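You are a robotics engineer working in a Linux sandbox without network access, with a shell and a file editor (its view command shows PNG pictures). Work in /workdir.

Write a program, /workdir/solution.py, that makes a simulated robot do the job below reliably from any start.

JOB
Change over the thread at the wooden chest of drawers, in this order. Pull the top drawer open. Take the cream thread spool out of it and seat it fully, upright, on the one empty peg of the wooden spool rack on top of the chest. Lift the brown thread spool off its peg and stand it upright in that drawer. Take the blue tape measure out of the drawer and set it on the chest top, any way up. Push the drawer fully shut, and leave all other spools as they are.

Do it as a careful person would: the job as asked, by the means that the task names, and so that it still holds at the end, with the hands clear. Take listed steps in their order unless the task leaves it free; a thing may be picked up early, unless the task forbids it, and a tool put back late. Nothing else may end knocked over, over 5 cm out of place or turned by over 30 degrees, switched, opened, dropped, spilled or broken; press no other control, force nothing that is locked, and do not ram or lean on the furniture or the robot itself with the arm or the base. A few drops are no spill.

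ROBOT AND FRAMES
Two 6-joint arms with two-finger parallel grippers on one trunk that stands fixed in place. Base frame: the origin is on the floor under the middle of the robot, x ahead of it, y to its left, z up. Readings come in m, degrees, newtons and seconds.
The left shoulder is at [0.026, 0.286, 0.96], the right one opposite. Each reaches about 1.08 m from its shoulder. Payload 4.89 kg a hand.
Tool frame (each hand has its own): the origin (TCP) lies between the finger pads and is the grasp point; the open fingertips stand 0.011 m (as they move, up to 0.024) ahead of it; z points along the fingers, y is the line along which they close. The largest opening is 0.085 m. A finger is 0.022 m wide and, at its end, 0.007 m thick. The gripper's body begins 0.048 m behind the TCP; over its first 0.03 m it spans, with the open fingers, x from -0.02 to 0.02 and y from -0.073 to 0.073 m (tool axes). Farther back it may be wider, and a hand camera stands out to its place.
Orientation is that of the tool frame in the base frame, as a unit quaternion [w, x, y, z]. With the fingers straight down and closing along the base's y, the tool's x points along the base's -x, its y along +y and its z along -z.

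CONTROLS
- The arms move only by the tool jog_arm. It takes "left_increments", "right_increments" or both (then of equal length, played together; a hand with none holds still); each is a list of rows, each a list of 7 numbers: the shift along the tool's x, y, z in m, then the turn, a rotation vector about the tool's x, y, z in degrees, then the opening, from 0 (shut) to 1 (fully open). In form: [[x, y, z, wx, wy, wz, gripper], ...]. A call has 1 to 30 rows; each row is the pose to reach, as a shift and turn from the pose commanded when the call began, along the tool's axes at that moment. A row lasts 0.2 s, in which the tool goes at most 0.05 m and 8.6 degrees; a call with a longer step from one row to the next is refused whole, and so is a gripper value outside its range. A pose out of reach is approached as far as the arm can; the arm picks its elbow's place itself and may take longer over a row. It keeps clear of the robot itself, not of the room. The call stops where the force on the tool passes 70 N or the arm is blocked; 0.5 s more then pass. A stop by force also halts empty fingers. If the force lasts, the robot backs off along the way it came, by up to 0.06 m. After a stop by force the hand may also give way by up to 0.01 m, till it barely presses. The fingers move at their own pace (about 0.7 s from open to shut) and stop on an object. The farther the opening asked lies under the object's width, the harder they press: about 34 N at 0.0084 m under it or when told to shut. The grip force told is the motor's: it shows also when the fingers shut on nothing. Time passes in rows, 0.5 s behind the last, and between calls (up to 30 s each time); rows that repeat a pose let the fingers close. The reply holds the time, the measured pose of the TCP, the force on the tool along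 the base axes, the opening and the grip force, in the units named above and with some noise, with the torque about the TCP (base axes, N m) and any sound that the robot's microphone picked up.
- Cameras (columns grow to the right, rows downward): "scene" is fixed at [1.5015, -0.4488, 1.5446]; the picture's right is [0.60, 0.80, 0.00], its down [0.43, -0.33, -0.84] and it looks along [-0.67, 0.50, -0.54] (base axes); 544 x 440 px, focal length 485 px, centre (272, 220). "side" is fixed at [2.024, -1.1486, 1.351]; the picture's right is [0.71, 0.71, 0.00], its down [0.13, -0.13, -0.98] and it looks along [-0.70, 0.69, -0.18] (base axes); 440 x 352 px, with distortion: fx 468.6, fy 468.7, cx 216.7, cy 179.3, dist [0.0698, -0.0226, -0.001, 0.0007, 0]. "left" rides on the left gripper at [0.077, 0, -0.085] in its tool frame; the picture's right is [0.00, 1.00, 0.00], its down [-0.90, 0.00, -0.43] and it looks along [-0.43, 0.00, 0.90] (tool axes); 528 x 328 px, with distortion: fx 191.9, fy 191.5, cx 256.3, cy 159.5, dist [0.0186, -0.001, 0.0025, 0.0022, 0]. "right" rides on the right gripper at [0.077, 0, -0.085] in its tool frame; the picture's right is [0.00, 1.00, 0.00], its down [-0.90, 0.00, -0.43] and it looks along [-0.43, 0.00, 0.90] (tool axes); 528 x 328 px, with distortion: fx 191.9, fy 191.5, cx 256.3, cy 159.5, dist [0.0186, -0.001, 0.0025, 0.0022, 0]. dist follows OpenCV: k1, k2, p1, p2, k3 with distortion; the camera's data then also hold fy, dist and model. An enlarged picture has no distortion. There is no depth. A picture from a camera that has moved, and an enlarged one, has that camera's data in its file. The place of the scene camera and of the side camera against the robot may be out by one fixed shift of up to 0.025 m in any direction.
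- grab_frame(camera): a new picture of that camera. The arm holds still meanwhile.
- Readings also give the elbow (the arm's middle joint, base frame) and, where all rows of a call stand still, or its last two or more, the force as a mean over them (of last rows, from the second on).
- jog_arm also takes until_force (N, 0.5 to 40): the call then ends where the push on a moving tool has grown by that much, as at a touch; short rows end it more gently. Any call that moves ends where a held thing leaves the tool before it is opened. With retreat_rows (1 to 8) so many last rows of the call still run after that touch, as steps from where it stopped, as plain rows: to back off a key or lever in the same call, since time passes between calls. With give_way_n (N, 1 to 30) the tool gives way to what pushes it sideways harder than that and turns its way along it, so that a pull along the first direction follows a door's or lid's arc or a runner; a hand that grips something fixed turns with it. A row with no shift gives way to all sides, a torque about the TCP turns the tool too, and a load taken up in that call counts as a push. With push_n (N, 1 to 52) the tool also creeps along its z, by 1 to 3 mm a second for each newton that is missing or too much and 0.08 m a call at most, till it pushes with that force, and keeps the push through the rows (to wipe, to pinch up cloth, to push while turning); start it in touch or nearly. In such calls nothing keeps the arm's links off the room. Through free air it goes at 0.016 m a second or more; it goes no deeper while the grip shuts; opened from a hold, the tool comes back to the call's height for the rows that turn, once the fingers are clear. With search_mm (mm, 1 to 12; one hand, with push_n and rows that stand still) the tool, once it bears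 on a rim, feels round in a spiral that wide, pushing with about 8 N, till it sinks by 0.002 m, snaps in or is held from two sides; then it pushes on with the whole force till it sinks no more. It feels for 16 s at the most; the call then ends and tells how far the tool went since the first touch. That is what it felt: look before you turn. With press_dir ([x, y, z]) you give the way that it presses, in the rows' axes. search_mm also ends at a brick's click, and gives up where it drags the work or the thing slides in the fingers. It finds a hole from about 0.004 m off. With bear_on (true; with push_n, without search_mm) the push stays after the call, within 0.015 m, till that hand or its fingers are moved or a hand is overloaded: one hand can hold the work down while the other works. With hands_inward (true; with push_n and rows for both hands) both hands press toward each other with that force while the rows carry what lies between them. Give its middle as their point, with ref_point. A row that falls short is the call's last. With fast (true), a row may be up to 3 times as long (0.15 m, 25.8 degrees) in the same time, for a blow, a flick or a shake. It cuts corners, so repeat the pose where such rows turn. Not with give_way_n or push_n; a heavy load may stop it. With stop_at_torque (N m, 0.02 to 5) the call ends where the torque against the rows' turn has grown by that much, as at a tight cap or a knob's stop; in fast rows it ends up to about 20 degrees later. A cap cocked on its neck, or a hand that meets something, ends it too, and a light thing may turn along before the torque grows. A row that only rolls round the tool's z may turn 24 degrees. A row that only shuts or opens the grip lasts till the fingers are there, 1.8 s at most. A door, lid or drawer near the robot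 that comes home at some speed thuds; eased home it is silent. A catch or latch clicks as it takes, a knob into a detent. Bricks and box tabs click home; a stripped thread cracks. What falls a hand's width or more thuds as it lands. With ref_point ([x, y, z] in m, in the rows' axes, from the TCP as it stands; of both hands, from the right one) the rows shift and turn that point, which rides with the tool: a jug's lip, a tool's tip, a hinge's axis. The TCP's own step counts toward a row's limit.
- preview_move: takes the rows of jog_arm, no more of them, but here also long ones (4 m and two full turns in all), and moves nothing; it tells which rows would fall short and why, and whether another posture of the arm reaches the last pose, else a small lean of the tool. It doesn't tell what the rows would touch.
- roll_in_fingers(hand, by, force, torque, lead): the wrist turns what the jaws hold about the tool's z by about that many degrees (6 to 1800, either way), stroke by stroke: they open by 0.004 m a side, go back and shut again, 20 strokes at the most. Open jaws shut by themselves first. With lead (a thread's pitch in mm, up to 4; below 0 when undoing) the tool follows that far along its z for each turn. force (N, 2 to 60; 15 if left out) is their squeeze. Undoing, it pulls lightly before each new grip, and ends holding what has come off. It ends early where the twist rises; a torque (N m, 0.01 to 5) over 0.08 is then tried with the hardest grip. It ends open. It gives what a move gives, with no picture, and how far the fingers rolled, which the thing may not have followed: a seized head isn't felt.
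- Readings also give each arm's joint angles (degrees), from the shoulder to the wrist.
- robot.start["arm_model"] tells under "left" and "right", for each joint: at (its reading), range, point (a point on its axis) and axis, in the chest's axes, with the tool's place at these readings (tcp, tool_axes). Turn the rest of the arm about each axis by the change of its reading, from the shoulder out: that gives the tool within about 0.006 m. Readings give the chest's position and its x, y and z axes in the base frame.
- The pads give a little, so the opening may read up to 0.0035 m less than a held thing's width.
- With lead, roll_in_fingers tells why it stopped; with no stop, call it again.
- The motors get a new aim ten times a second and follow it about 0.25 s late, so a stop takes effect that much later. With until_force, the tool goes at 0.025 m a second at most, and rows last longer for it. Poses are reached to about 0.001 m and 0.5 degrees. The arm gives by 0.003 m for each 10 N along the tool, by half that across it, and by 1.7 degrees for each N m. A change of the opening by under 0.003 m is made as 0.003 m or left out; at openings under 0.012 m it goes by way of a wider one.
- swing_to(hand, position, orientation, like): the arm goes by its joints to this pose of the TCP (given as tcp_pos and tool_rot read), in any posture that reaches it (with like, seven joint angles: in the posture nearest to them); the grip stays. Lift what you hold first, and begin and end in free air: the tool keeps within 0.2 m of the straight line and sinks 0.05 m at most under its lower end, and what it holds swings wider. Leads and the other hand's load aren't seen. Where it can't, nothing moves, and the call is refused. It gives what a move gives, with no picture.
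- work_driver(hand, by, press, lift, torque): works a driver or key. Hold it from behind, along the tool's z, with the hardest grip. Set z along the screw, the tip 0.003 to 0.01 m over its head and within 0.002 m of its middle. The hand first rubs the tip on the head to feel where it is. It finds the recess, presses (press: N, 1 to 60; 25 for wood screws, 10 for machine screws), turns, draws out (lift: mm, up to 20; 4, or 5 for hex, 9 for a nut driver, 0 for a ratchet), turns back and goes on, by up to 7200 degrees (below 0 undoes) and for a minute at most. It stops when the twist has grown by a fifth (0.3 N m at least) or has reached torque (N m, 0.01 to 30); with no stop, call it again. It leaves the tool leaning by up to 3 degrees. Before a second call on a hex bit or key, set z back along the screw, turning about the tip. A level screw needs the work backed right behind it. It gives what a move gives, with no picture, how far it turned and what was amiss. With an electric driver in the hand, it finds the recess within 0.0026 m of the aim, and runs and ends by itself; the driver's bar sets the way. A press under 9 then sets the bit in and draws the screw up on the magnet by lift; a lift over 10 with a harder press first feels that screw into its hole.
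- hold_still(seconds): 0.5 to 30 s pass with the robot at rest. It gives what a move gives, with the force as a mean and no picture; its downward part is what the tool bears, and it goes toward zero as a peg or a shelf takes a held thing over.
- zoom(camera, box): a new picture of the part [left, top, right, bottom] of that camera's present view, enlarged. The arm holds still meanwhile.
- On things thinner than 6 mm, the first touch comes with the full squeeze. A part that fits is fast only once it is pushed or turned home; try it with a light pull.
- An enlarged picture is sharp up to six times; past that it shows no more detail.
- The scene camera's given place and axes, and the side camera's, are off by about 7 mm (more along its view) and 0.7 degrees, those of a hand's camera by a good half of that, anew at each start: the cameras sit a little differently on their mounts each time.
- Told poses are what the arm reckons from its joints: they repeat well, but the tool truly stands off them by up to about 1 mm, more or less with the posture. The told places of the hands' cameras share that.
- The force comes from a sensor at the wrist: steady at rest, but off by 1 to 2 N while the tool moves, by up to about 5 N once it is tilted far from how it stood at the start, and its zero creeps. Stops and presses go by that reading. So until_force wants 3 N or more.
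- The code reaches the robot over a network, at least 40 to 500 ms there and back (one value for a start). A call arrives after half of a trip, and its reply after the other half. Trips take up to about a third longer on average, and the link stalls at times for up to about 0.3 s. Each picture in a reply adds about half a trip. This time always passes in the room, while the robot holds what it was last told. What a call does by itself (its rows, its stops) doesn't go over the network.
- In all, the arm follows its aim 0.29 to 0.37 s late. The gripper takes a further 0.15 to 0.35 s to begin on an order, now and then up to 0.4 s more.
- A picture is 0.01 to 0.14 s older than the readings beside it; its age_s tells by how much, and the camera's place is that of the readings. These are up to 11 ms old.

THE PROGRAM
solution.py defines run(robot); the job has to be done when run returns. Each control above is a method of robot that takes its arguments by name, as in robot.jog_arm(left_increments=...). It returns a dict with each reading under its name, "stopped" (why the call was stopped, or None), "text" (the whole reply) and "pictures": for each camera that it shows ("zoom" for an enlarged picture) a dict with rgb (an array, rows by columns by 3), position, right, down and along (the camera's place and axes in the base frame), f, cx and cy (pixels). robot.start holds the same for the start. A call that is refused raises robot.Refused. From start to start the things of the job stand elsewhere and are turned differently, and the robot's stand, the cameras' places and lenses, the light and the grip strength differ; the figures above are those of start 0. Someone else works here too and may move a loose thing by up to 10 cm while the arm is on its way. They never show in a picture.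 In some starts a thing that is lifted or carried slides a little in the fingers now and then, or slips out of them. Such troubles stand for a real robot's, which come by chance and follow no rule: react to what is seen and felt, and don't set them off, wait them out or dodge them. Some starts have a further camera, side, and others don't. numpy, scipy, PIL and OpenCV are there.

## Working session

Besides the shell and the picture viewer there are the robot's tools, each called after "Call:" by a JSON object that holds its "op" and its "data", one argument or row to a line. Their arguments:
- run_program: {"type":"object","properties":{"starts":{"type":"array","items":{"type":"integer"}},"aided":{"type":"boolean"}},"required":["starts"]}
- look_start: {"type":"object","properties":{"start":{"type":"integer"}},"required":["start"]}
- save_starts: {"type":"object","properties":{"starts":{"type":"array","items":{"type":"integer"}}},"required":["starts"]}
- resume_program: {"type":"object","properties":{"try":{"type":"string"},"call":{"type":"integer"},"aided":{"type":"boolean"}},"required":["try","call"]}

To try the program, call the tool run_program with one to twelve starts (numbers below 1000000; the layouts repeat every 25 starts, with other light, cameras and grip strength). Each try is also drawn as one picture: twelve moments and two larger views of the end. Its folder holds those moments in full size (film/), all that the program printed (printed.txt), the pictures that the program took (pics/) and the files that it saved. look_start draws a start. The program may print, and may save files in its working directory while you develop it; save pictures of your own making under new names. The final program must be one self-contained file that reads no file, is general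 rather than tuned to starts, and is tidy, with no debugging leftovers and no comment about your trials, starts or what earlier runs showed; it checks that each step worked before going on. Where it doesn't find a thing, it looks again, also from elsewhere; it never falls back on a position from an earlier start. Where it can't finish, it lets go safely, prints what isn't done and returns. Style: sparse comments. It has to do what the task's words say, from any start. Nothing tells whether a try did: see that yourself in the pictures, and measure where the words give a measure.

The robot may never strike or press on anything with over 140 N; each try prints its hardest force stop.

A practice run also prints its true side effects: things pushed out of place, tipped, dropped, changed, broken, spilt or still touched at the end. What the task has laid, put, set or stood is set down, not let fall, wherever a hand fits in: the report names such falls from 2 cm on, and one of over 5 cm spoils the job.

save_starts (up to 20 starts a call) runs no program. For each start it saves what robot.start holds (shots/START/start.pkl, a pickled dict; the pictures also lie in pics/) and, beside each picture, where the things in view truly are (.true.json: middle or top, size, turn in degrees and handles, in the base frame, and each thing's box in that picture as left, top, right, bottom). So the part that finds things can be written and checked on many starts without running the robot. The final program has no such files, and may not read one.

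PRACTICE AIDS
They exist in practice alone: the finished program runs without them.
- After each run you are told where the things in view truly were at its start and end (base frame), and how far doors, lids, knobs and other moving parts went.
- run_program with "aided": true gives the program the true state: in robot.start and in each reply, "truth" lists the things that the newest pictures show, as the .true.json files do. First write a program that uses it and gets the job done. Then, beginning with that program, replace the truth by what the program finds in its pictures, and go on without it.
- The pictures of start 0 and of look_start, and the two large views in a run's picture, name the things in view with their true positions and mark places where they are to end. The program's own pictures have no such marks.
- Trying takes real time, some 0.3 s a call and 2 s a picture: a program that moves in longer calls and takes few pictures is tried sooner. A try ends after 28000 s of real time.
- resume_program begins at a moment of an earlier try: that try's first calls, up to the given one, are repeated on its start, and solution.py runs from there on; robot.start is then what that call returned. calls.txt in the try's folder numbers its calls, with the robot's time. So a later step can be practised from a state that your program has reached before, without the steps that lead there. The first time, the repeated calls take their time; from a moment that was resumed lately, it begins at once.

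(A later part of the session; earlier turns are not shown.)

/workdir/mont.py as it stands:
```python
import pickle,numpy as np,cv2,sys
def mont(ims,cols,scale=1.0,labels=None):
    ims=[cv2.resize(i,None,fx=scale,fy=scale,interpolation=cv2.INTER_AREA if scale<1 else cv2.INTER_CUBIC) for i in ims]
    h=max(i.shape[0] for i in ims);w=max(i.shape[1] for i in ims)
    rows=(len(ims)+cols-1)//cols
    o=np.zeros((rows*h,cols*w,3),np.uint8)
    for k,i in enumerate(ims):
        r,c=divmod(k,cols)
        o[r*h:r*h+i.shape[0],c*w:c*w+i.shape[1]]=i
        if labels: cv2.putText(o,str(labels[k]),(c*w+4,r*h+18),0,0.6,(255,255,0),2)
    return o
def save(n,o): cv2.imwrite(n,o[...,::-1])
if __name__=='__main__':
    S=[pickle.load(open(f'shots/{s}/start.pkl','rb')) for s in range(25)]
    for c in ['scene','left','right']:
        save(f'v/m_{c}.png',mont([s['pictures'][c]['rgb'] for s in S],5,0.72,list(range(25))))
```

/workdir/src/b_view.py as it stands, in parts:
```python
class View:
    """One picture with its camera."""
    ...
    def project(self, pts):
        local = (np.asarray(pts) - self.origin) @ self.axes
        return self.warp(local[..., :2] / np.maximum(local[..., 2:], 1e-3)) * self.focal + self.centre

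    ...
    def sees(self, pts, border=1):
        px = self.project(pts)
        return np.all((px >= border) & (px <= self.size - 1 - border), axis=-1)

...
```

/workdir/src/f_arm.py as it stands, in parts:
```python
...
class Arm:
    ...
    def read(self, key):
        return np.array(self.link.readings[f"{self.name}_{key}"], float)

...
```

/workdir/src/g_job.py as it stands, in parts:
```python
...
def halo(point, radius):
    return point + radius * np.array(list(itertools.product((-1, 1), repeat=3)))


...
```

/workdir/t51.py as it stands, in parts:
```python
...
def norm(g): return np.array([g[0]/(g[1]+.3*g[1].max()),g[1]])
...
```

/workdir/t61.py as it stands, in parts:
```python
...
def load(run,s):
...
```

Call:
{"op": "run_program", "data": {
  "starts": [169,170,171,172,173,174,175,176,177,178,179,180]
}}

```text
start 169: the program ran to its end; ended at 363 s after 118 calls; force stops 0; side effects: none; picture: runs/040_start169/film.png
truly, at the start (base frame, m): top notions chest drawer middle [0.9, 0.228, 0.81], slid to 0.0 (shut 0.0, open 0.343); free peg top [0.627, 0.106, 0.962], turned 0.0 degrees; thread spool middle [0.673, 0.314, 0.989], turned 0.0 degrees; notions chest top top [0.9, 0.295, 0.95], turned 0.0 degrees; thread spool middle [0.627, 0.262, 0.989], turned 0.0 degrees; thread spool middle [0.627, 0.314, 0.989], turned 0.0 degrees; thread spool middle [0.627, 0.21, 0.989], turned 0.0 degrees; thread spool middle [0.627, 0.158, 0.989], turned 0.0 degrees; thread spool middle [0.673, 0.262, 0.989], turned 0.0 degrees; thread spool middle [0.673, 0.21, 0.989], turned 0.0 degrees; spool rack middle [0.65, 0.21, 0.975], turned 0.0 degrees; thread spool middle [0.673, 0.158, 0.989], turned 0.0 degrees; thread spool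 middle [0.673, 0.106, 0.989], turned 0.0 degrees
truly, at the end (base frame, m): top notions chest drawer middle [0.9, 0.228, 0.81], slid to 0.0 (shut 0.0, open 0.343); thread spool middle [0.626, 0.106, 0.989], turned -59.0 degrees; free peg top [0.627, 0.106, 0.962], turned 0.0 degrees; thread spool middle [0.759, 0.302, 0.796], turned -49.0 degrees; tape measure middle [0.78, 0.12, 0.983], turned -180.0 degrees; notions chest top top [0.9, 0.295, 0.95], turned 0.0 degrees; thread spool middle [0.627, 0.262, 0.989], turned 0.0 degrees; thread spool middle [0.627, 0.314, 0.989], turned 0.0 degrees; thread spool middle [0.627, 0.21, 0.989], turned 0.0 degrees; thread spool middle [0.627, 0.158, 0.989], turned 0.0 degrees; thread spool middle [0.673, 0.262, 0.989], turned 0.0 degrees; thread spool middle [0.673, 0.21, 0.989], turned 0.0 degrees; spool rack middle [0.65, 0.21, 0.975], turned 0.0 degrees; thread spool middle [0.673, 0.158, 0.989], turned 0.0 degrees; thread spool middle [0.673, 0.106, 0.989], turned 0.0 degrees
truly, parts that move: top notions chest drawer slides from 0 (shut) to 343 (open) mm: 0 at the start, 0 to 343 on the way, 0 at the end; second notions chest drawer slides from 0 (shut) to 343 (open) mm: 0 at the start, 0 to 0 on the way, 0 at the end
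Done.

start 170: the program ran to its end; ended at 305 s after 101 calls; force stops 0; side effects: none; picture: runs/040_start170/film.png
truly, at the start (base frame, m): top notions chest drawer middle [0.797, 0.051, 0.81], slid to 0.0 (shut 0.0, open 0.343); free peg top [0.904, 0.33, 0.962], turned -135.0 degrees; thread spool middle [1.019, 0.151, 0.989], turned -135.0 degrees; notions chest top top [0.845, 0.004, 0.95], turned -135.0 degrees; measuring jug middle [0.704, -0.138, 1.022], turned -135.0 degrees
truly, at the end (base frame, m): top notions chest drawer middle [0.797, 0.051, 0.81], slid to -0.0 (shut 0.0, open 0.343); thread spool middle [0.906, 0.33, 0.989], turned -140.0 degrees; free peg top [0.904, 0.33, 0.962], turned -135.0 degrees; thread spool middle [0.822, -0.058, 0.796], turned 105.0 degrees; tape measure middle [0.833, 0.226, 0.983], turned 45.0 degrees; notions chest top top [0.845, 0.004, 0.95], turned -135.0 degrees; measuring jug middle [0.704, -0.138, 1.022], turned -135.0 degrees
truly, parts that move: top notions chest drawer slides from 0 (shut) to 343 (open) mm: 0 at the start, 0 to 343 on the way, -0 at the end; second notions chest drawer slides from 0 (shut) to 343 (open) mm: 0 at the start, 0 to 0 on the way, 0 at the end
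Done.

start 171: the program ran to its end; ended at 332 s after 120 calls; force stops 0; side effects: none; picture: runs/040_start171/film.png
truly, at the start (base frame, m): top notions chest drawer middle [0.9, 0.228, 0.81], slid to 0.0 (shut 0.0, open 0.343); free peg top [0.627, 0.106, 0.962], turned 0.0 degrees; thread spool middle [0.673, 0.314, 0.989], turned 0.0 degrees; notions chest top top [0.9, 0.295, 0.95], turned 0.0 degrees; thread spool middle [0.627, 0.21, 0.989], turned 0.0 degrees; thread spool middle [0.627, 0.262, 0.989], turned 0.0 degrees; thread spool middle [0.627, 0.158, 0.989], turned 0.0 degrees; thread spool middle [0.627, 0.314, 0.989], turned 0.0 degrees; thread spool middle [0.673, 0.21, 0.989], turned 0.0 degrees; thread spool middle [0.673, 0.262, 0.989], turned 0.0 degrees; thread spool middle [0.673, 0.158, 0.989], turned 0.0 degrees; spool rack middle [0.65, 0.21, 0.975], turned 0.0 degrees; thread spool middle [0.673, 0.106, 0.989], turned 0.0 degrees
truly, at the end (base frame, m): top notions chest drawer middle [0.9, 0.228, 0.81], slid to -0.0 (shut 0.0, open 0.343); thread spool middle [0.627, 0.107, 0.989], turned -13.0 degrees; free peg top [0.627, 0.106, 0.962], turned 0.0 degrees; thread spool middle [0.602, 0.244, 0.796], turned -60.0 degrees; tape measure middle [0.549, 0.12, 0.983], turned 90.0 degrees; notions chest top top [0.9, 0.295, 0.95], turned 0.0 degrees; thread spool middle [0.627, 0.21, 0.989], turned 0.0 degrees; thread spool middle [0.627, 0.262, 0.989], turned 0.0 degrees; thread spool middle [0.627, 0.158, 0.989], turned 0.0 degrees; thread spool middle [0.627, 0.314, 0.989], turned 0.0 degrees; thread spool middle [0.673, 0.21, 0.989], turned 0.0 degrees; thread spool middle [0.673, 0.262, 0.989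], turned 0.0 degrees; thread spool middle [0.673, 0.158, 0.989], turned 0.0 degrees; spool rack middle [0.65, 0.21, 0.975], turned 0.0 degrees; thread spool middle [0.673, 0.106, 0.989], turned 0.0 degrees
truly, parts that move: top notions chest drawer slides from 0 (shut) to 343 (open) mm: 0 at the start, 0 to 343 on the way, -0 at the end; second notions chest drawer slides from 0 (shut) to 343 (open) mm: 0 at the start, 0 to 0 on the way, 0 at the end
Done.

start 172: the program ran to its end; ended at 480 s after 199 calls; force stops 0; side effects: none; picture: runs/040_start172/film.png
truly, at the start (base frame, m): top notions chest drawer middle [0.797, 0.051, 0.81], slid to 0.0 (shut 0.0, open 0.343); free peg top [0.904, 0.33, 0.962], turned -135.0 degrees; thread spool middle [1.019, 0.151, 0.989], turned -135.0 degrees; notions chest top top [0.845, 0.004, 0.95], turned -135.0 degrees; measuring jug middle [0.704, -0.138, 1.022], turned -135.0 degrees
truly, at the end (base frame, m): top notions chest drawer middle [0.797, 0.051, 0.81], slid to 0.0 (shut 0.0, open 0.343); thread spool middle [0.905, 0.331, 0.989], turned -26.0 degrees; free peg top [0.904, 0.33, 0.962], turned -135.0 degrees; thread spool middle [0.849, -0.029, 0.796], turned -23.0 degrees; tape measure middle [0.835, 0.227, 0.983], turned -165.0 degrees; notions chest top top [0.845, 0.004, 0.95], turned -135.0 degrees; measuring jug middle [0.704, -0.138, 1.022], turned -135.0 degrees
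truly, parts that move: top notions chest drawer slides from 0 (shut) to 343 (open) mm: 0 at the start, 0 to 343 on the way, 0 at the end; second notions chest drawer slides from 0 (shut) to 343 (open) mm: 0 at the start, 0 to 0 on the way, 0 at the end
stow brown: the left arm was stopped: stopped in row 5 (left hand): the held thing left the tool; the commanded pose is now the measured one
stow brown: it slipped out of the fingers
Done.

start 173: the program ran to its end; ended at 317 s after 115 calls; force stops 0; side effects: none; picture: runs/040_start173/film.png
truly, at the start (base frame, m): top notions chest drawer middle [0.9, 0.228, 0.81], slid to 0.0 (shut 0.0, open 0.343); free peg top [0.627, 0.106, 0.962], turned 0.0 degrees; thread spool middle [0.673, 0.314, 0.989], turned 0.0 degrees; notions chest top top [0.9, 0.295, 0.95], turned 0.0 degrees; thread spool middle [0.627, 0.262, 0.989], turned 0.0 degrees; thread spool middle [0.627, 0.21, 0.989], turned 0.0 degrees; thread spool middle [0.627, 0.314, 0.989], turned 0.0 degrees; thread spool middle [0.627, 0.158, 0.989], turned 0.0 degrees; thread spool middle [0.673, 0.262, 0.989], turned 0.0 degrees; thread spool middle [0.673, 0.21, 0.989], turned 0.0 degrees; thread spool middle [0.673, 0.158, 0.989], turned 0.0 degrees; spool rack middle [0.65, 0.21, 0.975], turned 0.0 degrees; thread spool middle [0.673, 0.106, 0.989], turned 0.0 degrees
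truly, at the end (base frame, m): top notions chest drawer middle [0.9, 0.228, 0.81], slid to -0.0 (shut 0.0, open 0.343); thread spool middle [0.627, 0.106, 0.989], turned -94.0 degrees; free peg top [0.627, 0.106, 0.962], turned 0.0 degrees; thread spool middle [0.741, 0.303, 0.796], turned -49.0 degrees; tape measure middle [0.79, 0.121, 0.983], turned -105.0 degrees; notions chest top top [0.9, 0.295, 0.95], turned 0.0 degrees; thread spool middle [0.627, 0.262, 0.989], turned 0.0 degrees; thread spool middle [0.627, 0.21, 0.989], turned 0.0 degrees; thread spool middle [0.627, 0.314, 0.989], turned 0.0 degrees; thread spool middle [0.627, 0.158, 0.989], turned 0.0 degrees; thread spool middle [0.673, 0.262, 0.989], turned 0.0 degrees; thread spool middle [0.673, 0.21, 0.989], turned 0.0 degrees; thread spool middle [0.673, 0.158, 0.989], turned 0.0 degrees; spool rack middle [0.65, 0.21, 0.975], turned 0.0 degrees; thread spool middle [0.673, 0.106, 0.989], turned 0.0 degrees
truly, parts that move: top notions chest drawer slides from 0 (shut) to 343 (open) mm: 0 at the start, 0 to 343 on the way, -0 at the end; second notions chest drawer slides from 0 (shut) to 343 (open) mm: 0 at the start, 0 to 0 on the way, 0 at the end
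Done.

start 174: the program ran to its end; ended at 344 s after 172 calls; force stops 0; side effects: spool cream was dragged, not carried; picture: runs/040_start174/film.png
truly, at the start (base frame, m): top notions chest drawer middle [0.4, -0.828, 0.81], slid to 0.0 (shut 0.0, open 0.343); free peg top [0.673, -0.706, 0.962], turned -180.0 degrees; thread spool middle [0.627, -0.914, 0.989], turned -180.0 degrees; notions chest top top [0.4, -0.895, 0.95], turned -180.0 degrees
truly, at the end (base frame, m): top notions chest drawer middle [0.4, -0.708, 0.81], slid to 0.12 (shut 0.0, open 0.343); thread spool middle [0.668, -0.633, 0.796], turned 36.0 degrees; free peg top [0.673, -0.706, 0.962], turned -180.0 degrees; thread spool middle [0.627, -0.914, 0.989], turned -180.0 degrees; top notions chest drawer inside top [0.4, -0.769, 0.769], turned -180.0 degrees; tape measure middle [0.681, -0.764, 0.803], turned -129.0 degrees; notions chest top top [0.4, -0.895, 0.95], turned -180.0 degrees
truly, parts that move: top notions chest drawer slides from 0 (shut) to 343 (open) mm: 0 at the start, 0 to 120 on the way, 120 at the end; second notions chest drawer slides from 0 (shut) to 343 (open) mm: 0 at the start, 0 to 0 on the way, 0 at the end
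seat cream: it is out of the hands' reach
seat cream: it is out of the hands' reach
seat cream: it is out of the hands' reach
seat cream: it is out of the hands' reach
seat cream: it is out of the hands' reach
seat cream: it is out of the hands' reach
seat cream: it is out of the hands' reach
seat cream: it is out of the hands' reach
Not done: seat the cream spool; stand the brown spool in the drawer; set the tape measure on the top; shut the drawer

start 175: the program ran to its end; ended at 1517 s after 741 calls; force stops 0; side effects: none; picture: runs/040_start175/film.png
truly, at the start (base frame, m): top notions chest drawer middle [0.95, 0.228, 0.81], slid to 0.0 (shut 0.0, open 0.343); free peg top [0.677, 0.106, 0.962], turned 0.0 degrees; thread spool middle [0.723, 0.314, 0.989], turned 0.0 degrees; notions chest top top [0.95, 0.295, 0.95], turned 0.0 degrees; thread spool middle [0.677, 0.21, 0.989], turned 0.0 degrees; thread spool middle [0.677, 0.158, 0.989], turned 0.0 degrees; thread spool middle [0.677, 0.262, 0.989], turned 0.0 degrees; thread spool middle [0.677, 0.314, 0.989], turned 0.0 degrees; thread spool middle [0.723, 0.21, 0.989], turned 0.0 degrees; thread spool middle [0.723, 0.158, 0.989], turned 0.0 degrees; thread spool middle [0.723, 0.262, 0.989], turned 0.0 degrees; spool rack middle [0.7, 0.21, 0.975], turned 0.0 degrees; thread spool middle [0.723, 0.106, 0.989], turned 0.0 degrees
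truly, at the end (base frame, m): top notions chest drawer middle [0.95, 0.228, 0.81], slid to 0.0 (shut 0.0, open 0.343); thread spool middle [0.678, 0.105, 0.989], turned -13.0 degrees; free peg top [0.677, 0.106, 0.962], turned 0.0 degrees; thread spool middle [0.708, 0.323, 0.796], turned -61.0 degrees; tape measure middle [0.61, 0.131, 0.971], turned 164.0 degrees; notions chest top top [0.95, 0.295, 0.95], turned 0.0 degrees; thread spool middle [0.677, 0.21, 0.989], turned 0.0 degrees; thread spool middle [0.677, 0.158, 0.989], turned 0.0 degrees; thread spool middle [0.677, 0.262, 0.989], turned 0.0 degrees; thread spool middle [0.677, 0.314, 0.989], turned 0.0 degrees; thread spool middle [0.723, 0.21, 0.989], turned 0.0 degrees; thread spool middle [0.723, 0.158, 0.989], turned 0.0 degrees; thread spool middle [0.723, 0.262, 0.989], turned 0.0 degrees; spool rack middle [0.7, 0.21, 0.975], turned 0.0 degrees; thread spool middle [0.723, 0.106, 0.989], turned 0.0 degrees
truly, parts that move: top notions chest drawer slides from 0 (shut) to 343 (open) mm: 0 at the start, 0 to 343 on the way, 0 at the end; second notions chest drawer slides from 0 (shut) to 343 (open) mm: 0 at the start, 0 to 0 on the way, 0 at the end
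stow brown: the left arm was stopped: stopped in row 23 (left hand): the held thing left the tool; the commanded pose is now the measured one
lay out tape: the right arm was stopped: stopped in row 10 (right hand): the held thing left the tool; the commanded pose is now the measured one
tidy drawer: the right arm was stopped: stopped in row 9 (right hand): the held thing left the tool; the commanded pose is now the measured one
tidy drawer: it is out of the hands' reach
tidy drawer: the fingers missed it
tidy drawer: the right arm was stopped: stopped in row 1 (right hand): the held thing left the tool; the commanded pose is now the measured one
tidy drawer: the fingers missed it
tidy drawer: the fingers missed it
tidy drawer: it is out of the hands' reach
Done.

start 176: the program ran to its end; ended at 282 s after 101 calls; force stops 0; side effects: none; picture: runs/040_start176/film.png
truly, at the start (base frame, m): top notions chest drawer middle [0.797, 0.051, 0.81], slid to 0.0 (shut 0.0, open 0.343); free peg top [0.904, 0.33, 0.962], turned -135.0 degrees; thread spool middle [1.019, 0.151, 0.989], turned -135.0 degrees; notions chest top top [0.845, 0.004, 0.95], turned -135.0 degrees; measuring jug middle [0.704, -0.138, 1.022], turned -135.0 degrees
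truly, at the end (base frame, m): top notions chest drawer middle [0.797, 0.051, 0.81], slid to -0.0 (shut 0.0, open 0.343); thread spool middle [0.905, 0.331, 0.989], turned 53.0 degrees; free peg top [0.904, 0.33, 0.962], turned -135.0 degrees; thread spool middle [0.807, -0.072, 0.796], turned 105.0 degrees; tape measure middle [0.835, 0.226, 0.983], turned 135.0 degrees; notions chest top top [0.845, 0.004, 0.95], turned -135.0 degrees; measuring jug middle [0.704, -0.138, 1.022], turned -135.0 degrees
truly, parts that move: top notions chest drawer slides from 0 (shut) to 343 (open) mm: 0 at the start, 0 to 343 on the way, -0 at the end; second notions chest drawer slides from 0 (shut) to 343 (open) mm: 0 at the start, 0 to 0 on the way, 0 at the end
Done.

start 177: the program ran to its end; ended at 289 s after 97 calls; force stops 0; side effects: none; picture: runs/040_start177/film.png
truly, at the start (base frame, m): top notions chest drawer middle [0.797, 0.051, 0.81], slid to 0.0 (shut 0.0, open 0.343); free peg top [0.904, 0.33, 0.962], turned -135.0 degrees; thread spool middle [1.019, 0.151, 0.989], turned -135.0 degrees; notions chest top top [0.845, 0.004, 0.95], turned -135.0 degrees; measuring jug middle [0.704, -0.138, 1.022], turned -135.0 degrees
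truly, at the end (base frame, m): top notions chest drawer middle [0.797, 0.051, 0.81], slid to -0.0 (shut 0.0, open 0.343); thread spool middle [0.904, 0.33, 0.989], turned -28.0 degrees; free peg top [0.904, 0.33, 0.962], turned -135.0 degrees; thread spool middle [0.808, -0.071, 0.796], turned 105.0 degrees; tape measure middle [0.835, 0.228, 0.983], turned 30.0 degrees; notions chest top top [0.845, 0.004, 0.95], turned -135.0 degrees; measuring jug middle [0.704, -0.138, 1.022], turned -135.0 degrees
truly, parts that move: top notions chest drawer slides from 0 (shut) to 343 (open) mm: 0 at the start, 0 to 343 on the way, -0 at the end; second notions chest drawer slides from 0 (shut) to 343 (open) mm: 0 at the start, 0 to 0 on the way, 0 at the end
Done.

start 178: the program ran to its end; ended at 272 s after 99 calls; force stops 0; side effects: none; picture: runs/040_start178/film.png
truly, at the start (base frame, m): top notions chest drawer middle [0.797, 0.051, 0.81], slid to 0.0 (shut 0.0, open 0.343); free peg top [0.904, 0.33, 0.962], turned -135.0 degrees; thread spool middle [1.019, 0.151, 0.989], turned -135.0 degrees; notions chest top top [0.845, 0.004, 0.95], turned -135.0 degrees; measuring jug middle [0.704, -0.138, 1.022], turned -135.0 degrees
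truly, at the end (base frame, m): top notions chest drawer middle [0.797, 0.051, 0.81], slid to 0.0 (shut 0.0, open 0.343); thread spool middle [0.904, 0.33, 0.989], turned 2.0 degrees; free peg top [0.904, 0.33, 0.962], turned -135.0 degrees; thread spool middle [0.736, -0.14, 0.796], turned 104.0 degrees; tape measure middle [0.621, 0.015, 0.983], turned 90.0 degrees; notions chest top top [0.845, 0.004, 0.95], turned -135.0 degrees; measuring jug middle [0.704, -0.138, 1.022], turned -135.0 degrees
truly, parts that move: top notions chest drawer slides from 0 (shut) to 343 (open) mm: 0 at the start, 0 to 343 on the way, 0 at the end; second notions chest drawer slides from 0 (shut) to 343 (open) mm: 0 at the start, 0 to 0 on the way, 0 at the end
Done.

start 179: the program ran to its end; ended at 311 s after 105 calls; force stops 0; side effects: none; picture: runs/040_start179/film.png
truly, at the start (base frame, m): top notions chest drawer middle [0.797, 0.051, 0.81], slid to -0.0 (shut 0.0, open 0.343); free peg top [0.904, 0.33, 0.962], turned -135.0 degrees; thread spool middle [1.019, 0.151, 0.989], turned -135.0 degrees; notions chest top top [0.845, 0.004, 0.95], turned -135.0 degrees; measuring jug middle [0.704, -0.138, 1.022], turned -135.0 degrees
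truly, at the end (base frame, m): top notions chest drawer middle [0.797, 0.051, 0.81], slid to -0.0 (shut 0.0, open 0.343); thread spool middle [0.904, 0.33, 0.989], turned -163.0 degrees; free peg top [0.904, 0.33, 0.962], turned -135.0 degrees; thread spool middle [0.821, -0.06, 0.796], turned 105.0 degrees; tape measure middle [0.832, 0.224, 0.983], turned -120.0 degrees; notions chest top top [0.845, 0.004, 0.95], turned -135.0 degrees; measuring jug middle [0.704, -0.138, 1.022], turned -135.0 degrees
truly, parts that move: top notions chest drawer slides from 0 (shut) to 343 (open) mm: -0 at the start, -0 to 343 on the way, -0 at the end; second notions chest drawer slides from 0 (shut) to 343 (open) mm: 0 at the start, 0 to 0 on the way, 0 at the end
Done.

start 180: the program ran to its end; ended at 554 s after 232 calls; force stops 0; side effects: none; picture: runs/040_start180/film.png
truly, at the start (base frame, m): top notions chest drawer middle [1.0, 0.228, 0.81], slid to 0.0 (shut 0.0, open 0.343); free peg top [0.727, 0.106, 0.962], turned 0.0 degrees; thread spool middle [0.773, 0.314, 0.989], turned 0.0 degrees; notions chest top top [1.0, 0.295, 0.95], turned 0.0 degrees
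truly, at the end (base frame, m): top notions chest drawer middle [1.0, 0.228, 0.81], slid to 0.0 (shut 0.0, open 0.343); thread spool middle [0.728, 0.105, 0.989], turned -58.0 degrees; free peg top [0.727, 0.106, 0.962], turned 0.0 degrees; thread spool middle [0.701, 0.367, 0.796], turned 169.0 degrees; tape measure middle [0.662, 0.13, 0.983], turned 180.0 degrees; notions chest top top [1.0, 0.295, 0.95], turned 0.0 degrees
truly, parts that move: top notions chest drawer slides from 0 (shut) to 343 (open) mm: 0 at the start, 0 to 343 on the way, 0 at the end; second notions chest drawer slides from 0 (shut) to 343 (open) mm: 0 at the start, 0 to 0 on the way, 0 at the end
seat cream: the right arm was stopped: stopped in row 7 (right hand): the held thing left the tool; the commanded pose is now the measured one
Done.
```

View /workdir/runs/040_start175/film.png

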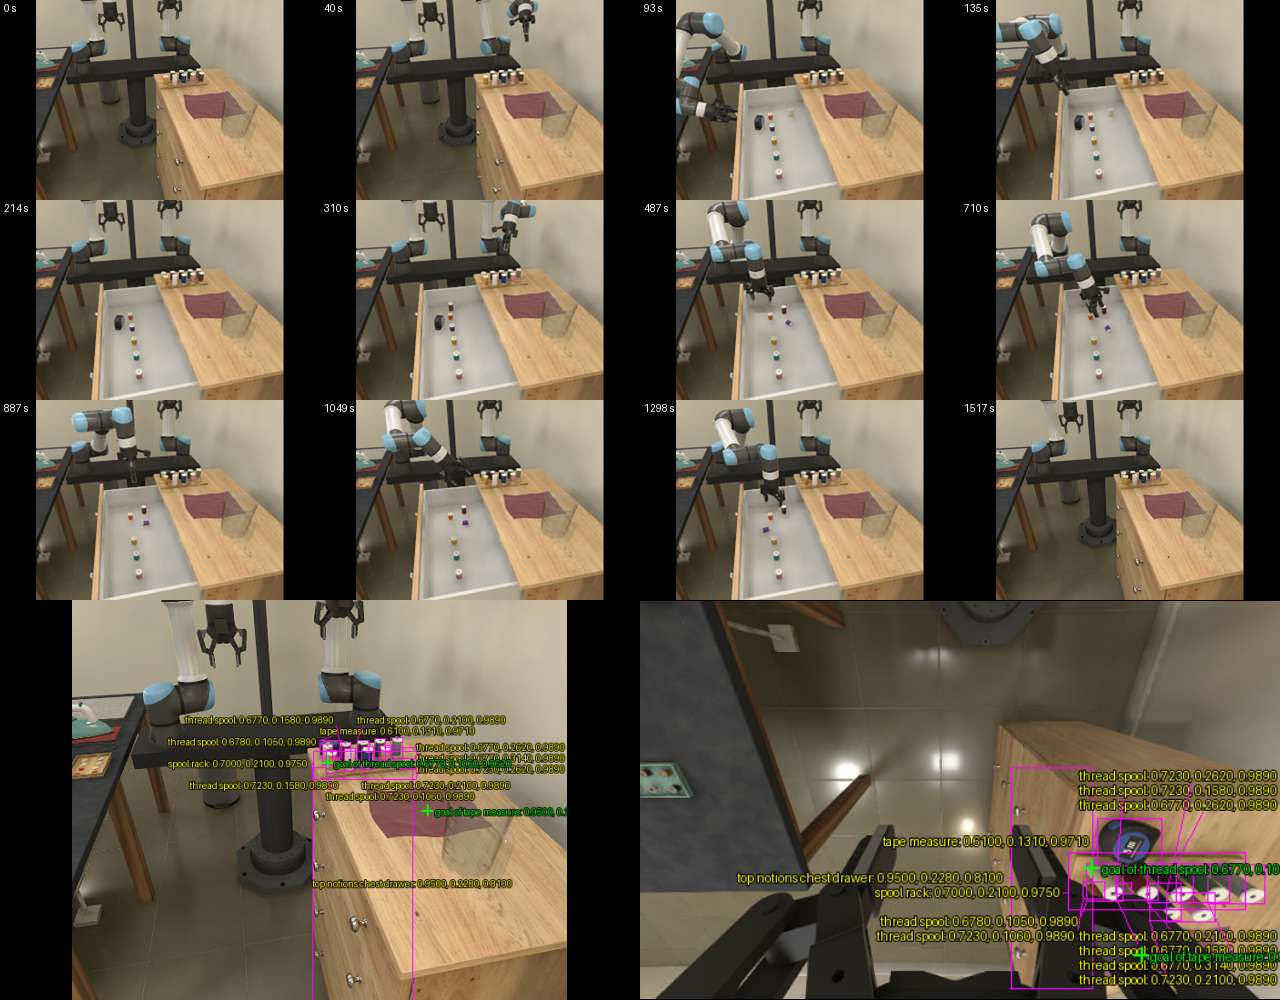

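```bash
cd /workdir; ls runs/040_start175 runs/040_start175/film; ls runs/040_start175/pics | wc -l; ls runs/040_start175/pics | tail -8; head -5 runs/040_start175/calls.txt | cut -c1-250; grep -n -i "stop\|left the tool" runs/040_start175/calls.txt | cut -c1-200 | head -40
```

```text
runs/040_start175:
calls.txt
film
film.png
pics
printed.txt
solution.py

runs/040_start175/film:
00_0s.png
01_40s.png
02_93s.png
03_135s.png
04_214s.png
05_310s.png
06_487s.png
07_710s.png
08_887s.png
09_1049s.png
10_1298s.png
11_1517s.png
808
775_zoom.json
775_zoom.png
781_zoom.json
781_zoom.png
786_zoom.json
786_zoom.png
790_right.json
790_right.png
1 0.2 s grab_frame
2 9.9 s jog_arm
3 13.4 s jog_arm
4 13.6 s grab_frame
5 14.2 s zoom
```

```bash
cd /workdir && python3 - <<'E'
exec(open('lib.py').read())
import os
d='runs/040_start175/pics'
fs=sorted(f for f in os.listdir(d) if f.endswith('.png'))
tape=np.array([0.61,0.131,0.971])
c=[]
for f in fs:
    j=json.load(open(f'{d}/{f[:-4]}.json'))
    j=j.get('camera',j) if isinstance(j.get('camera'),dict) else j
    j['rgb']=cv2.imread(f'{d}/{f}')[...,::-1]
    v=View(j)
    n=int(f.split('_')[0])
    if n>200 and v.sees(halo(tape,0.04)).all():
        dist=np.linalg.norm(v.origin-tape)
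        c.append((v.focal[0]/dist,f,v,(v.origin-tape)/dist))
c.sort(key=lambda x:-x[0])
print(len(c))
for x in c[:30]: print(round(x[0]),x[1],x[3])
print(fs[-25:])
E
```

```text
17
2205 246_zoom.png [-0.2916  0.079   0.9533]
567 624_right.png [-0.3454 -0.3743  0.8606]
566 518_right.png [-0.3504 -0.3746  0.8584]
552 214_right.png [ 0.2573 -0.4817  0.8377]
551 359_right.png [ 0.2621 -0.4857  0.8339]
550 621_right.png [ 0.2622 -0.4872  0.833 ]
550 569_right.png [ 0.2573 -0.484   0.8364]
550 515_right.png [ 0.257  -0.4868  0.8349]
550 291_right.png [ 0.2601 -0.4861  0.8343]
549 460_right.png [ 0.2631 -0.4854  0.8338]
549 687_right.png [ 0.2636 -0.4841  0.8344]
538 356_right.png [-0.3317 -0.4759  0.8146]
514 572_right.png [-0.4274 -0.4568  0.7802]
514 294_right.png [-0.4264 -0.4564  0.781 ]
514 463_right.png [-0.4292 -0.4536  0.781 ]
514 690_right.png [-0.4253 -0.4579  0.7807]
514 217_right.png [-0.4263 -0.4555  0.7816]
['736_zoom.png', '737_zoom.png', '738_zoom.png', '739_zoom.png', '741_zoom.png', '742_zoom.png', '743_zoom.png', '744_zoom.png', '747_zoom.png', '748_zoom.png', '749_zoom.png', '750_zoom.png', '752_zoom.png', '753_zoom.png', '754_zoom.png', '755_zoom.png', '759_zoom.png', '760_zoom.png', '766_zoom.png', '771_zoom.png', '774_zoom.png', '775_zoom.png', '781_zoom.png', '786_zoom.png', '790_right.png']
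```

```bash
cd /workdir && python3 - <<'E'
import cv2,numpy as np
d='runs/040_start175/pics'
ims=[]
for f in ['781_zoom','786_zoom','774_zoom','775_zoom']:
    ims.append(cv2.resize(cv2.imread(f'{d}/{f}.png'),(528,328)))
exec(open('lib.py').read())
tape=np.array([0.61,0.131,0.971])
for f in ['624_right','687_right']:
    j=json.load(open(f'{d}/{f}.json')); j['rgb']=cv2.imread(f'{d}/{f}.png'); v=View(j)
    p=v.project(tape).astype(int)
    im=cv2.getRectSubPix(j['rgb'],(132,82),(float(p[0]),float(p[1])))
    ims.append(cv2.resize(im,(528,328),interpolation=cv2.INTER_CUBIC))
cv2.imwrite('v/a.png',np.vstack([np.hstack(ims[i:i+2]) for i in (0,2,4)]))
E
```

```text
(no output)
```

View /workdir/v/a.png

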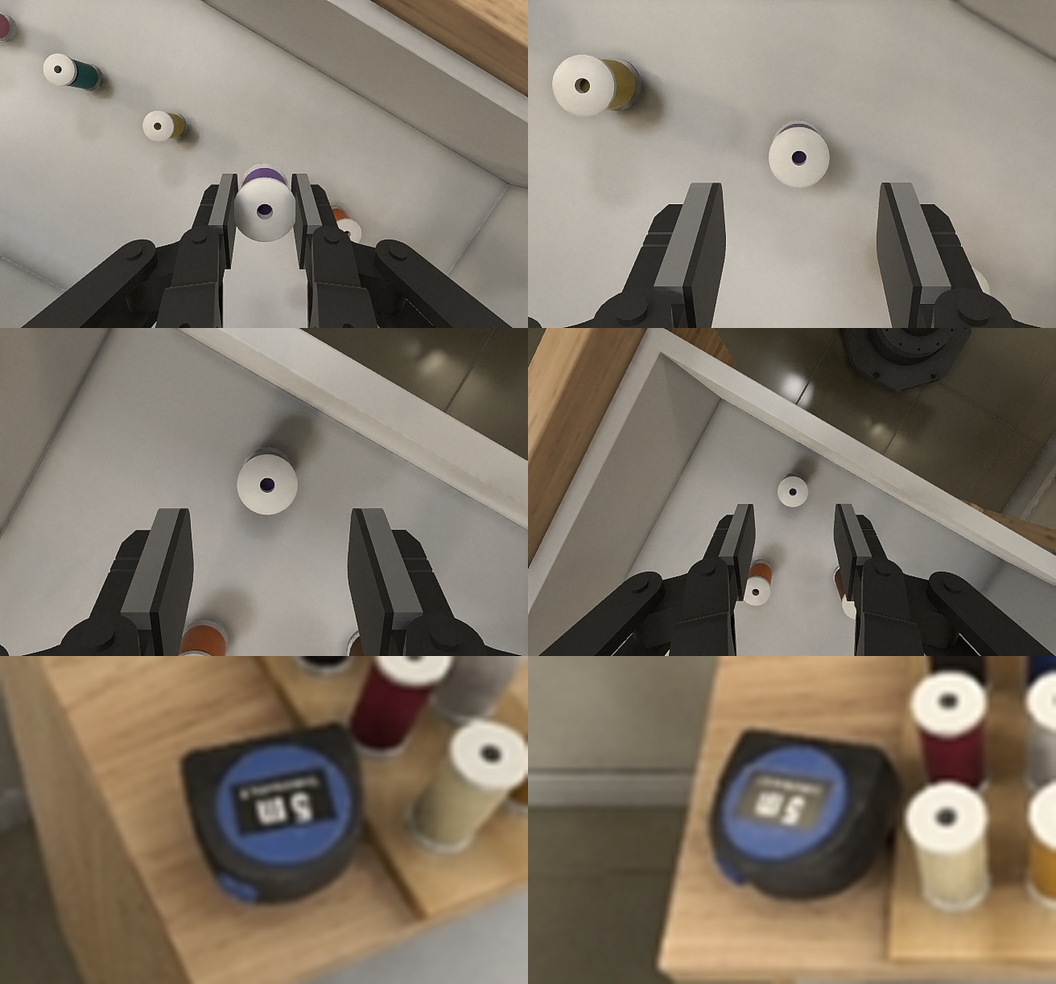

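```bash
cd /workdir && grep -h "tape measure" runs/*/log.txt | grep -oE "tape measure[^]]*\]" | awk '{print $NF}' | tr -d ']' | sort | uniq -c; grep -h "tape measure" runs/*/log.txt | grep -vE "0\.803|0\.983" | cut -c1-200 | sort -u | head -20; sed -n 1,91p src/z_debug.py
```

```text
      2 
[104 193 377] TROUBLE the tape measure was not found
[165 347 756] TROUBLE the tape measure was not found
[72 154 297] TROUBLE the tape measure was not found
[80 164 316] TROUBLE the tape measure was not found
[88 174 338] TROUBLE the tape measure was not found
[96 183 358] TROUBLE the tape measure was not found


import pickle, time, traceback
np.set_printoptions(precision=4, suppress=True, linewidth=220)
_LOG = open("log.txt", "w"); _VIEWS = []; _JOB = [None]; _T0 = time.time()
def _fmt(a):
    if isinstance(a, Frame): return f"F({a.origin[0]:.4f},{a.origin[1]:.4f},{math.degrees(a.yaw):.2f})"
    if isinstance(a, Thing): return f"T({a.foot},h{a.size[2]:.4f}" + (f",yaw{math.degrees(a.yaw):.1f}" if a.yaw is not None else "") + (f",c{np.round(a.colour,2)}" if a.colour is not None else "") + ")"
    if isinstance(a, dict) and a and isinstance(next(iter(a.values())), Thing): return "".join(f"\n    {k}: {_fmt(v)}" for k, v in a.items())
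    if isinstance(a, list) and a and isinstance(a[0], Thing): return "".join(f"\n    {_fmt(v)}" for v in a)
    if isinstance(a, tuple): return " ".join(map(_fmt, a))
    if isinstance(a, float): return f"{a:.4f}"
    return str(a)
def dbg(*a):
    if a[0] == "view":
        view, arm = a[1:]
        _VIEWS.append(dict(view=view.__dict__, arm=arm.name, pos=arm.pos, rot=arm.rot, gap=arm.gap, truth=arm.link.readings.get("truth"), eye=arm.eye_error, out=_JOB[0].out))
        a = (" view", len(_VIEWS) - 1, round(view.focal[0]))
    r = _JOB[0].link.readings if _JOB[0] else {}
    print(f"[{_N[0]} {r.get('clock', 0):.0f} {time.time() - _T0:.0f}]", *map(_fmt, a), file=_LOG, flush=True)
_N = [0]
_init, _call, _run = Job.__init__, Link.call, run
_FAULTS = []
def _new_init(self, robot):
    _init(self, robot); _JOB[0] = self
    for key, faults in FAULTS:
        if np.allclose(key, np.r_[robot.start["left_tcp_pos"], robot.start["right_tcp_pos"]], atol=2e-4): _FAULTS.extend(faults)
def _new_call(self, control, **k):
    _N[0] += 1
    return _call(self, control, **k)
_bring, _lower = Handler.bring, Handler.lower
def _what(job):
    t = job.held.thing
    return "tape" if t.colour is None and t.yaw is not None else "cream" if t.colour is not None and t.colour[1] > 0.4 else "brown"
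def _new_bring(self, goal):
    if _FAULTS and _FAULTS[0][0] == _what(self):
        _, u, v, z = _FAULTS.pop(0)
        arm = self.arm; spot = self.chest.at(u, v, z); solids = self.solids()
        rot = attitudes(np.radians(np.arange(0, 360, 10)), [self.held.lean]); pos = self.held.standing(spot, rot)
        score = merit(arm.clearance(pos, rot, solids, 0.06)) - arm.effort(pos, rot)
        arm.travel(pos[score.argmax()], rot[score.argmax()], solids)
        arm.line(arm.pos, rotm(arm.rot[:, 1] * 0.3) @ arm.rot)
        was = arm.opening; arm.fingers(self.held.opening); arm.fingers(was)
        dbg("INJECTED drop", spot); raise Trouble("injected drop")
    return _bring(self, goal)
def _new_lower(self, spot, rot, stages):
    if _FAULTS and _FAULTS[0][0] == "peg" and len(stages) > 1:
        spot = spot + self.chest.axes @ np.array([*_FAULTS.pop(0)[1:], 0]); dbg("INJECTED offset")
    return _lower(self, spot, rot, stages)
def _flipper(step, name):
    @functools.wraps(step)
    def wrapped(self):
        if _FAULTS and _FAULTS[0][:2] == ("flip", name):
            how, where = _FAULTS.pop(0)[2:]
            self.survey_rack(); self.survey(self.drawer())
            spool = self.search_spool(CREAM) if name == "cream" else self.move(self.racked[self.brown_peg], self.free_floor)
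            if name == "cream": self.reels = [it for it in self.loose[FLOOR_Z] if it.yaw is None and not it.same(spool)]
            spot = lambda *_: (self.chest.at(*where)[None], np.zeros((1, 24)))
            if how == "lie":
                stood = self.move(self.lay_down(spool), spot)
            else:
                laid = self.lay_down(spool)
                try: stood = self.move(laid, self.anywhere, Thing.raising_holds)
                except OutOfReach: stood = self.move(self.move(laid, self.room_to_raise), self.anywhere, Thing.raising_holds)
                if where: stood = self.move(stood, spot)
            self.fallen = True
            dbg("INJECTED flip", stood); raise Trouble("injected flip")
        return step(self)
    return wrapped
_tidy = Job.tidy_drawer
def tidy_drawer(self):
    if _FAULTS and _FAULTS[0][0] == "reel":
        _, u, du, dv = _FAULTS.pop(0)
        self.fresh.clear(); self.survey(self.drawer())
        reel = min((t for t in self.loose[FLOOR_Z] if t.yaw is None and t.is_reel()), key=lambda t: abs(self.chest.local(t.foot)[0] - u))
        reel = upright(reel.foot, REEL_H, reel.colour)
        spot = lambda *_: (Area(reel.foot + self.chest.axes @ [du, dv, 0], 0.01).points(0.01), np.zeros((9, 24)))
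        self.fallen = True
        laid = self.move(reel, spot, Thing.laying_holds)
        dbg("INJECTED reel", laid); raise Trouble("injected reel")
    return _tidy(self)
Job.tidy_drawer = tidy_drawer
Job.seat_cream, Job.stow_brown = _flipper(Job.seat_cream, "cream"), _flipper(Job.stow_brown, "brown")
Job.__init__, Link.call, Handler.bring, Handler.lower = _new_init, _new_call, _new_bring, _new_lower
def run(robot):
    try:
        _run(robot)
    except Exception:
        print(traceback.format_exc()[-900:]); print(traceback.format_exc(), file=_LOG, flush=True)
    finally:
        pickle.dump(_VIEWS, open("views.pkl", "wb"))
```

```bash
cd /workdir && for r in 038_start0 038_start2 038_start7 038_start3; do echo == $r; grep -nE "gripped|TROUBLE|INJECTED|plan |again|placed|strayed" runs/$r/log.txt | cut -c1-210 | awk '/INJECTED/{f=1} f' | head -40; done
```

```text
== 038_start0
== 038_start2
== 038_start7
== 038_start3
```

```bash
cd /workdir && ls runs | grep 038; for r in $(ls runs | grep 038); do echo == $r; grep -nE "gripped|TROUBLE|INJECTED|plan |again|placed|strayed" runs/$r/log.txt | cut -c1-200 | awk '/INJECTED/{f=1} f' | head -36; done; ls runs/038_start0
```

```text
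038_start0
038_start2
038_start3
038_start7
== 038_start0
== 038_start2
== 038_start3
== 038_start7
calls.txt
film
film.png
log.txt
pics
printed.txt
solution.py
views.pkl
```

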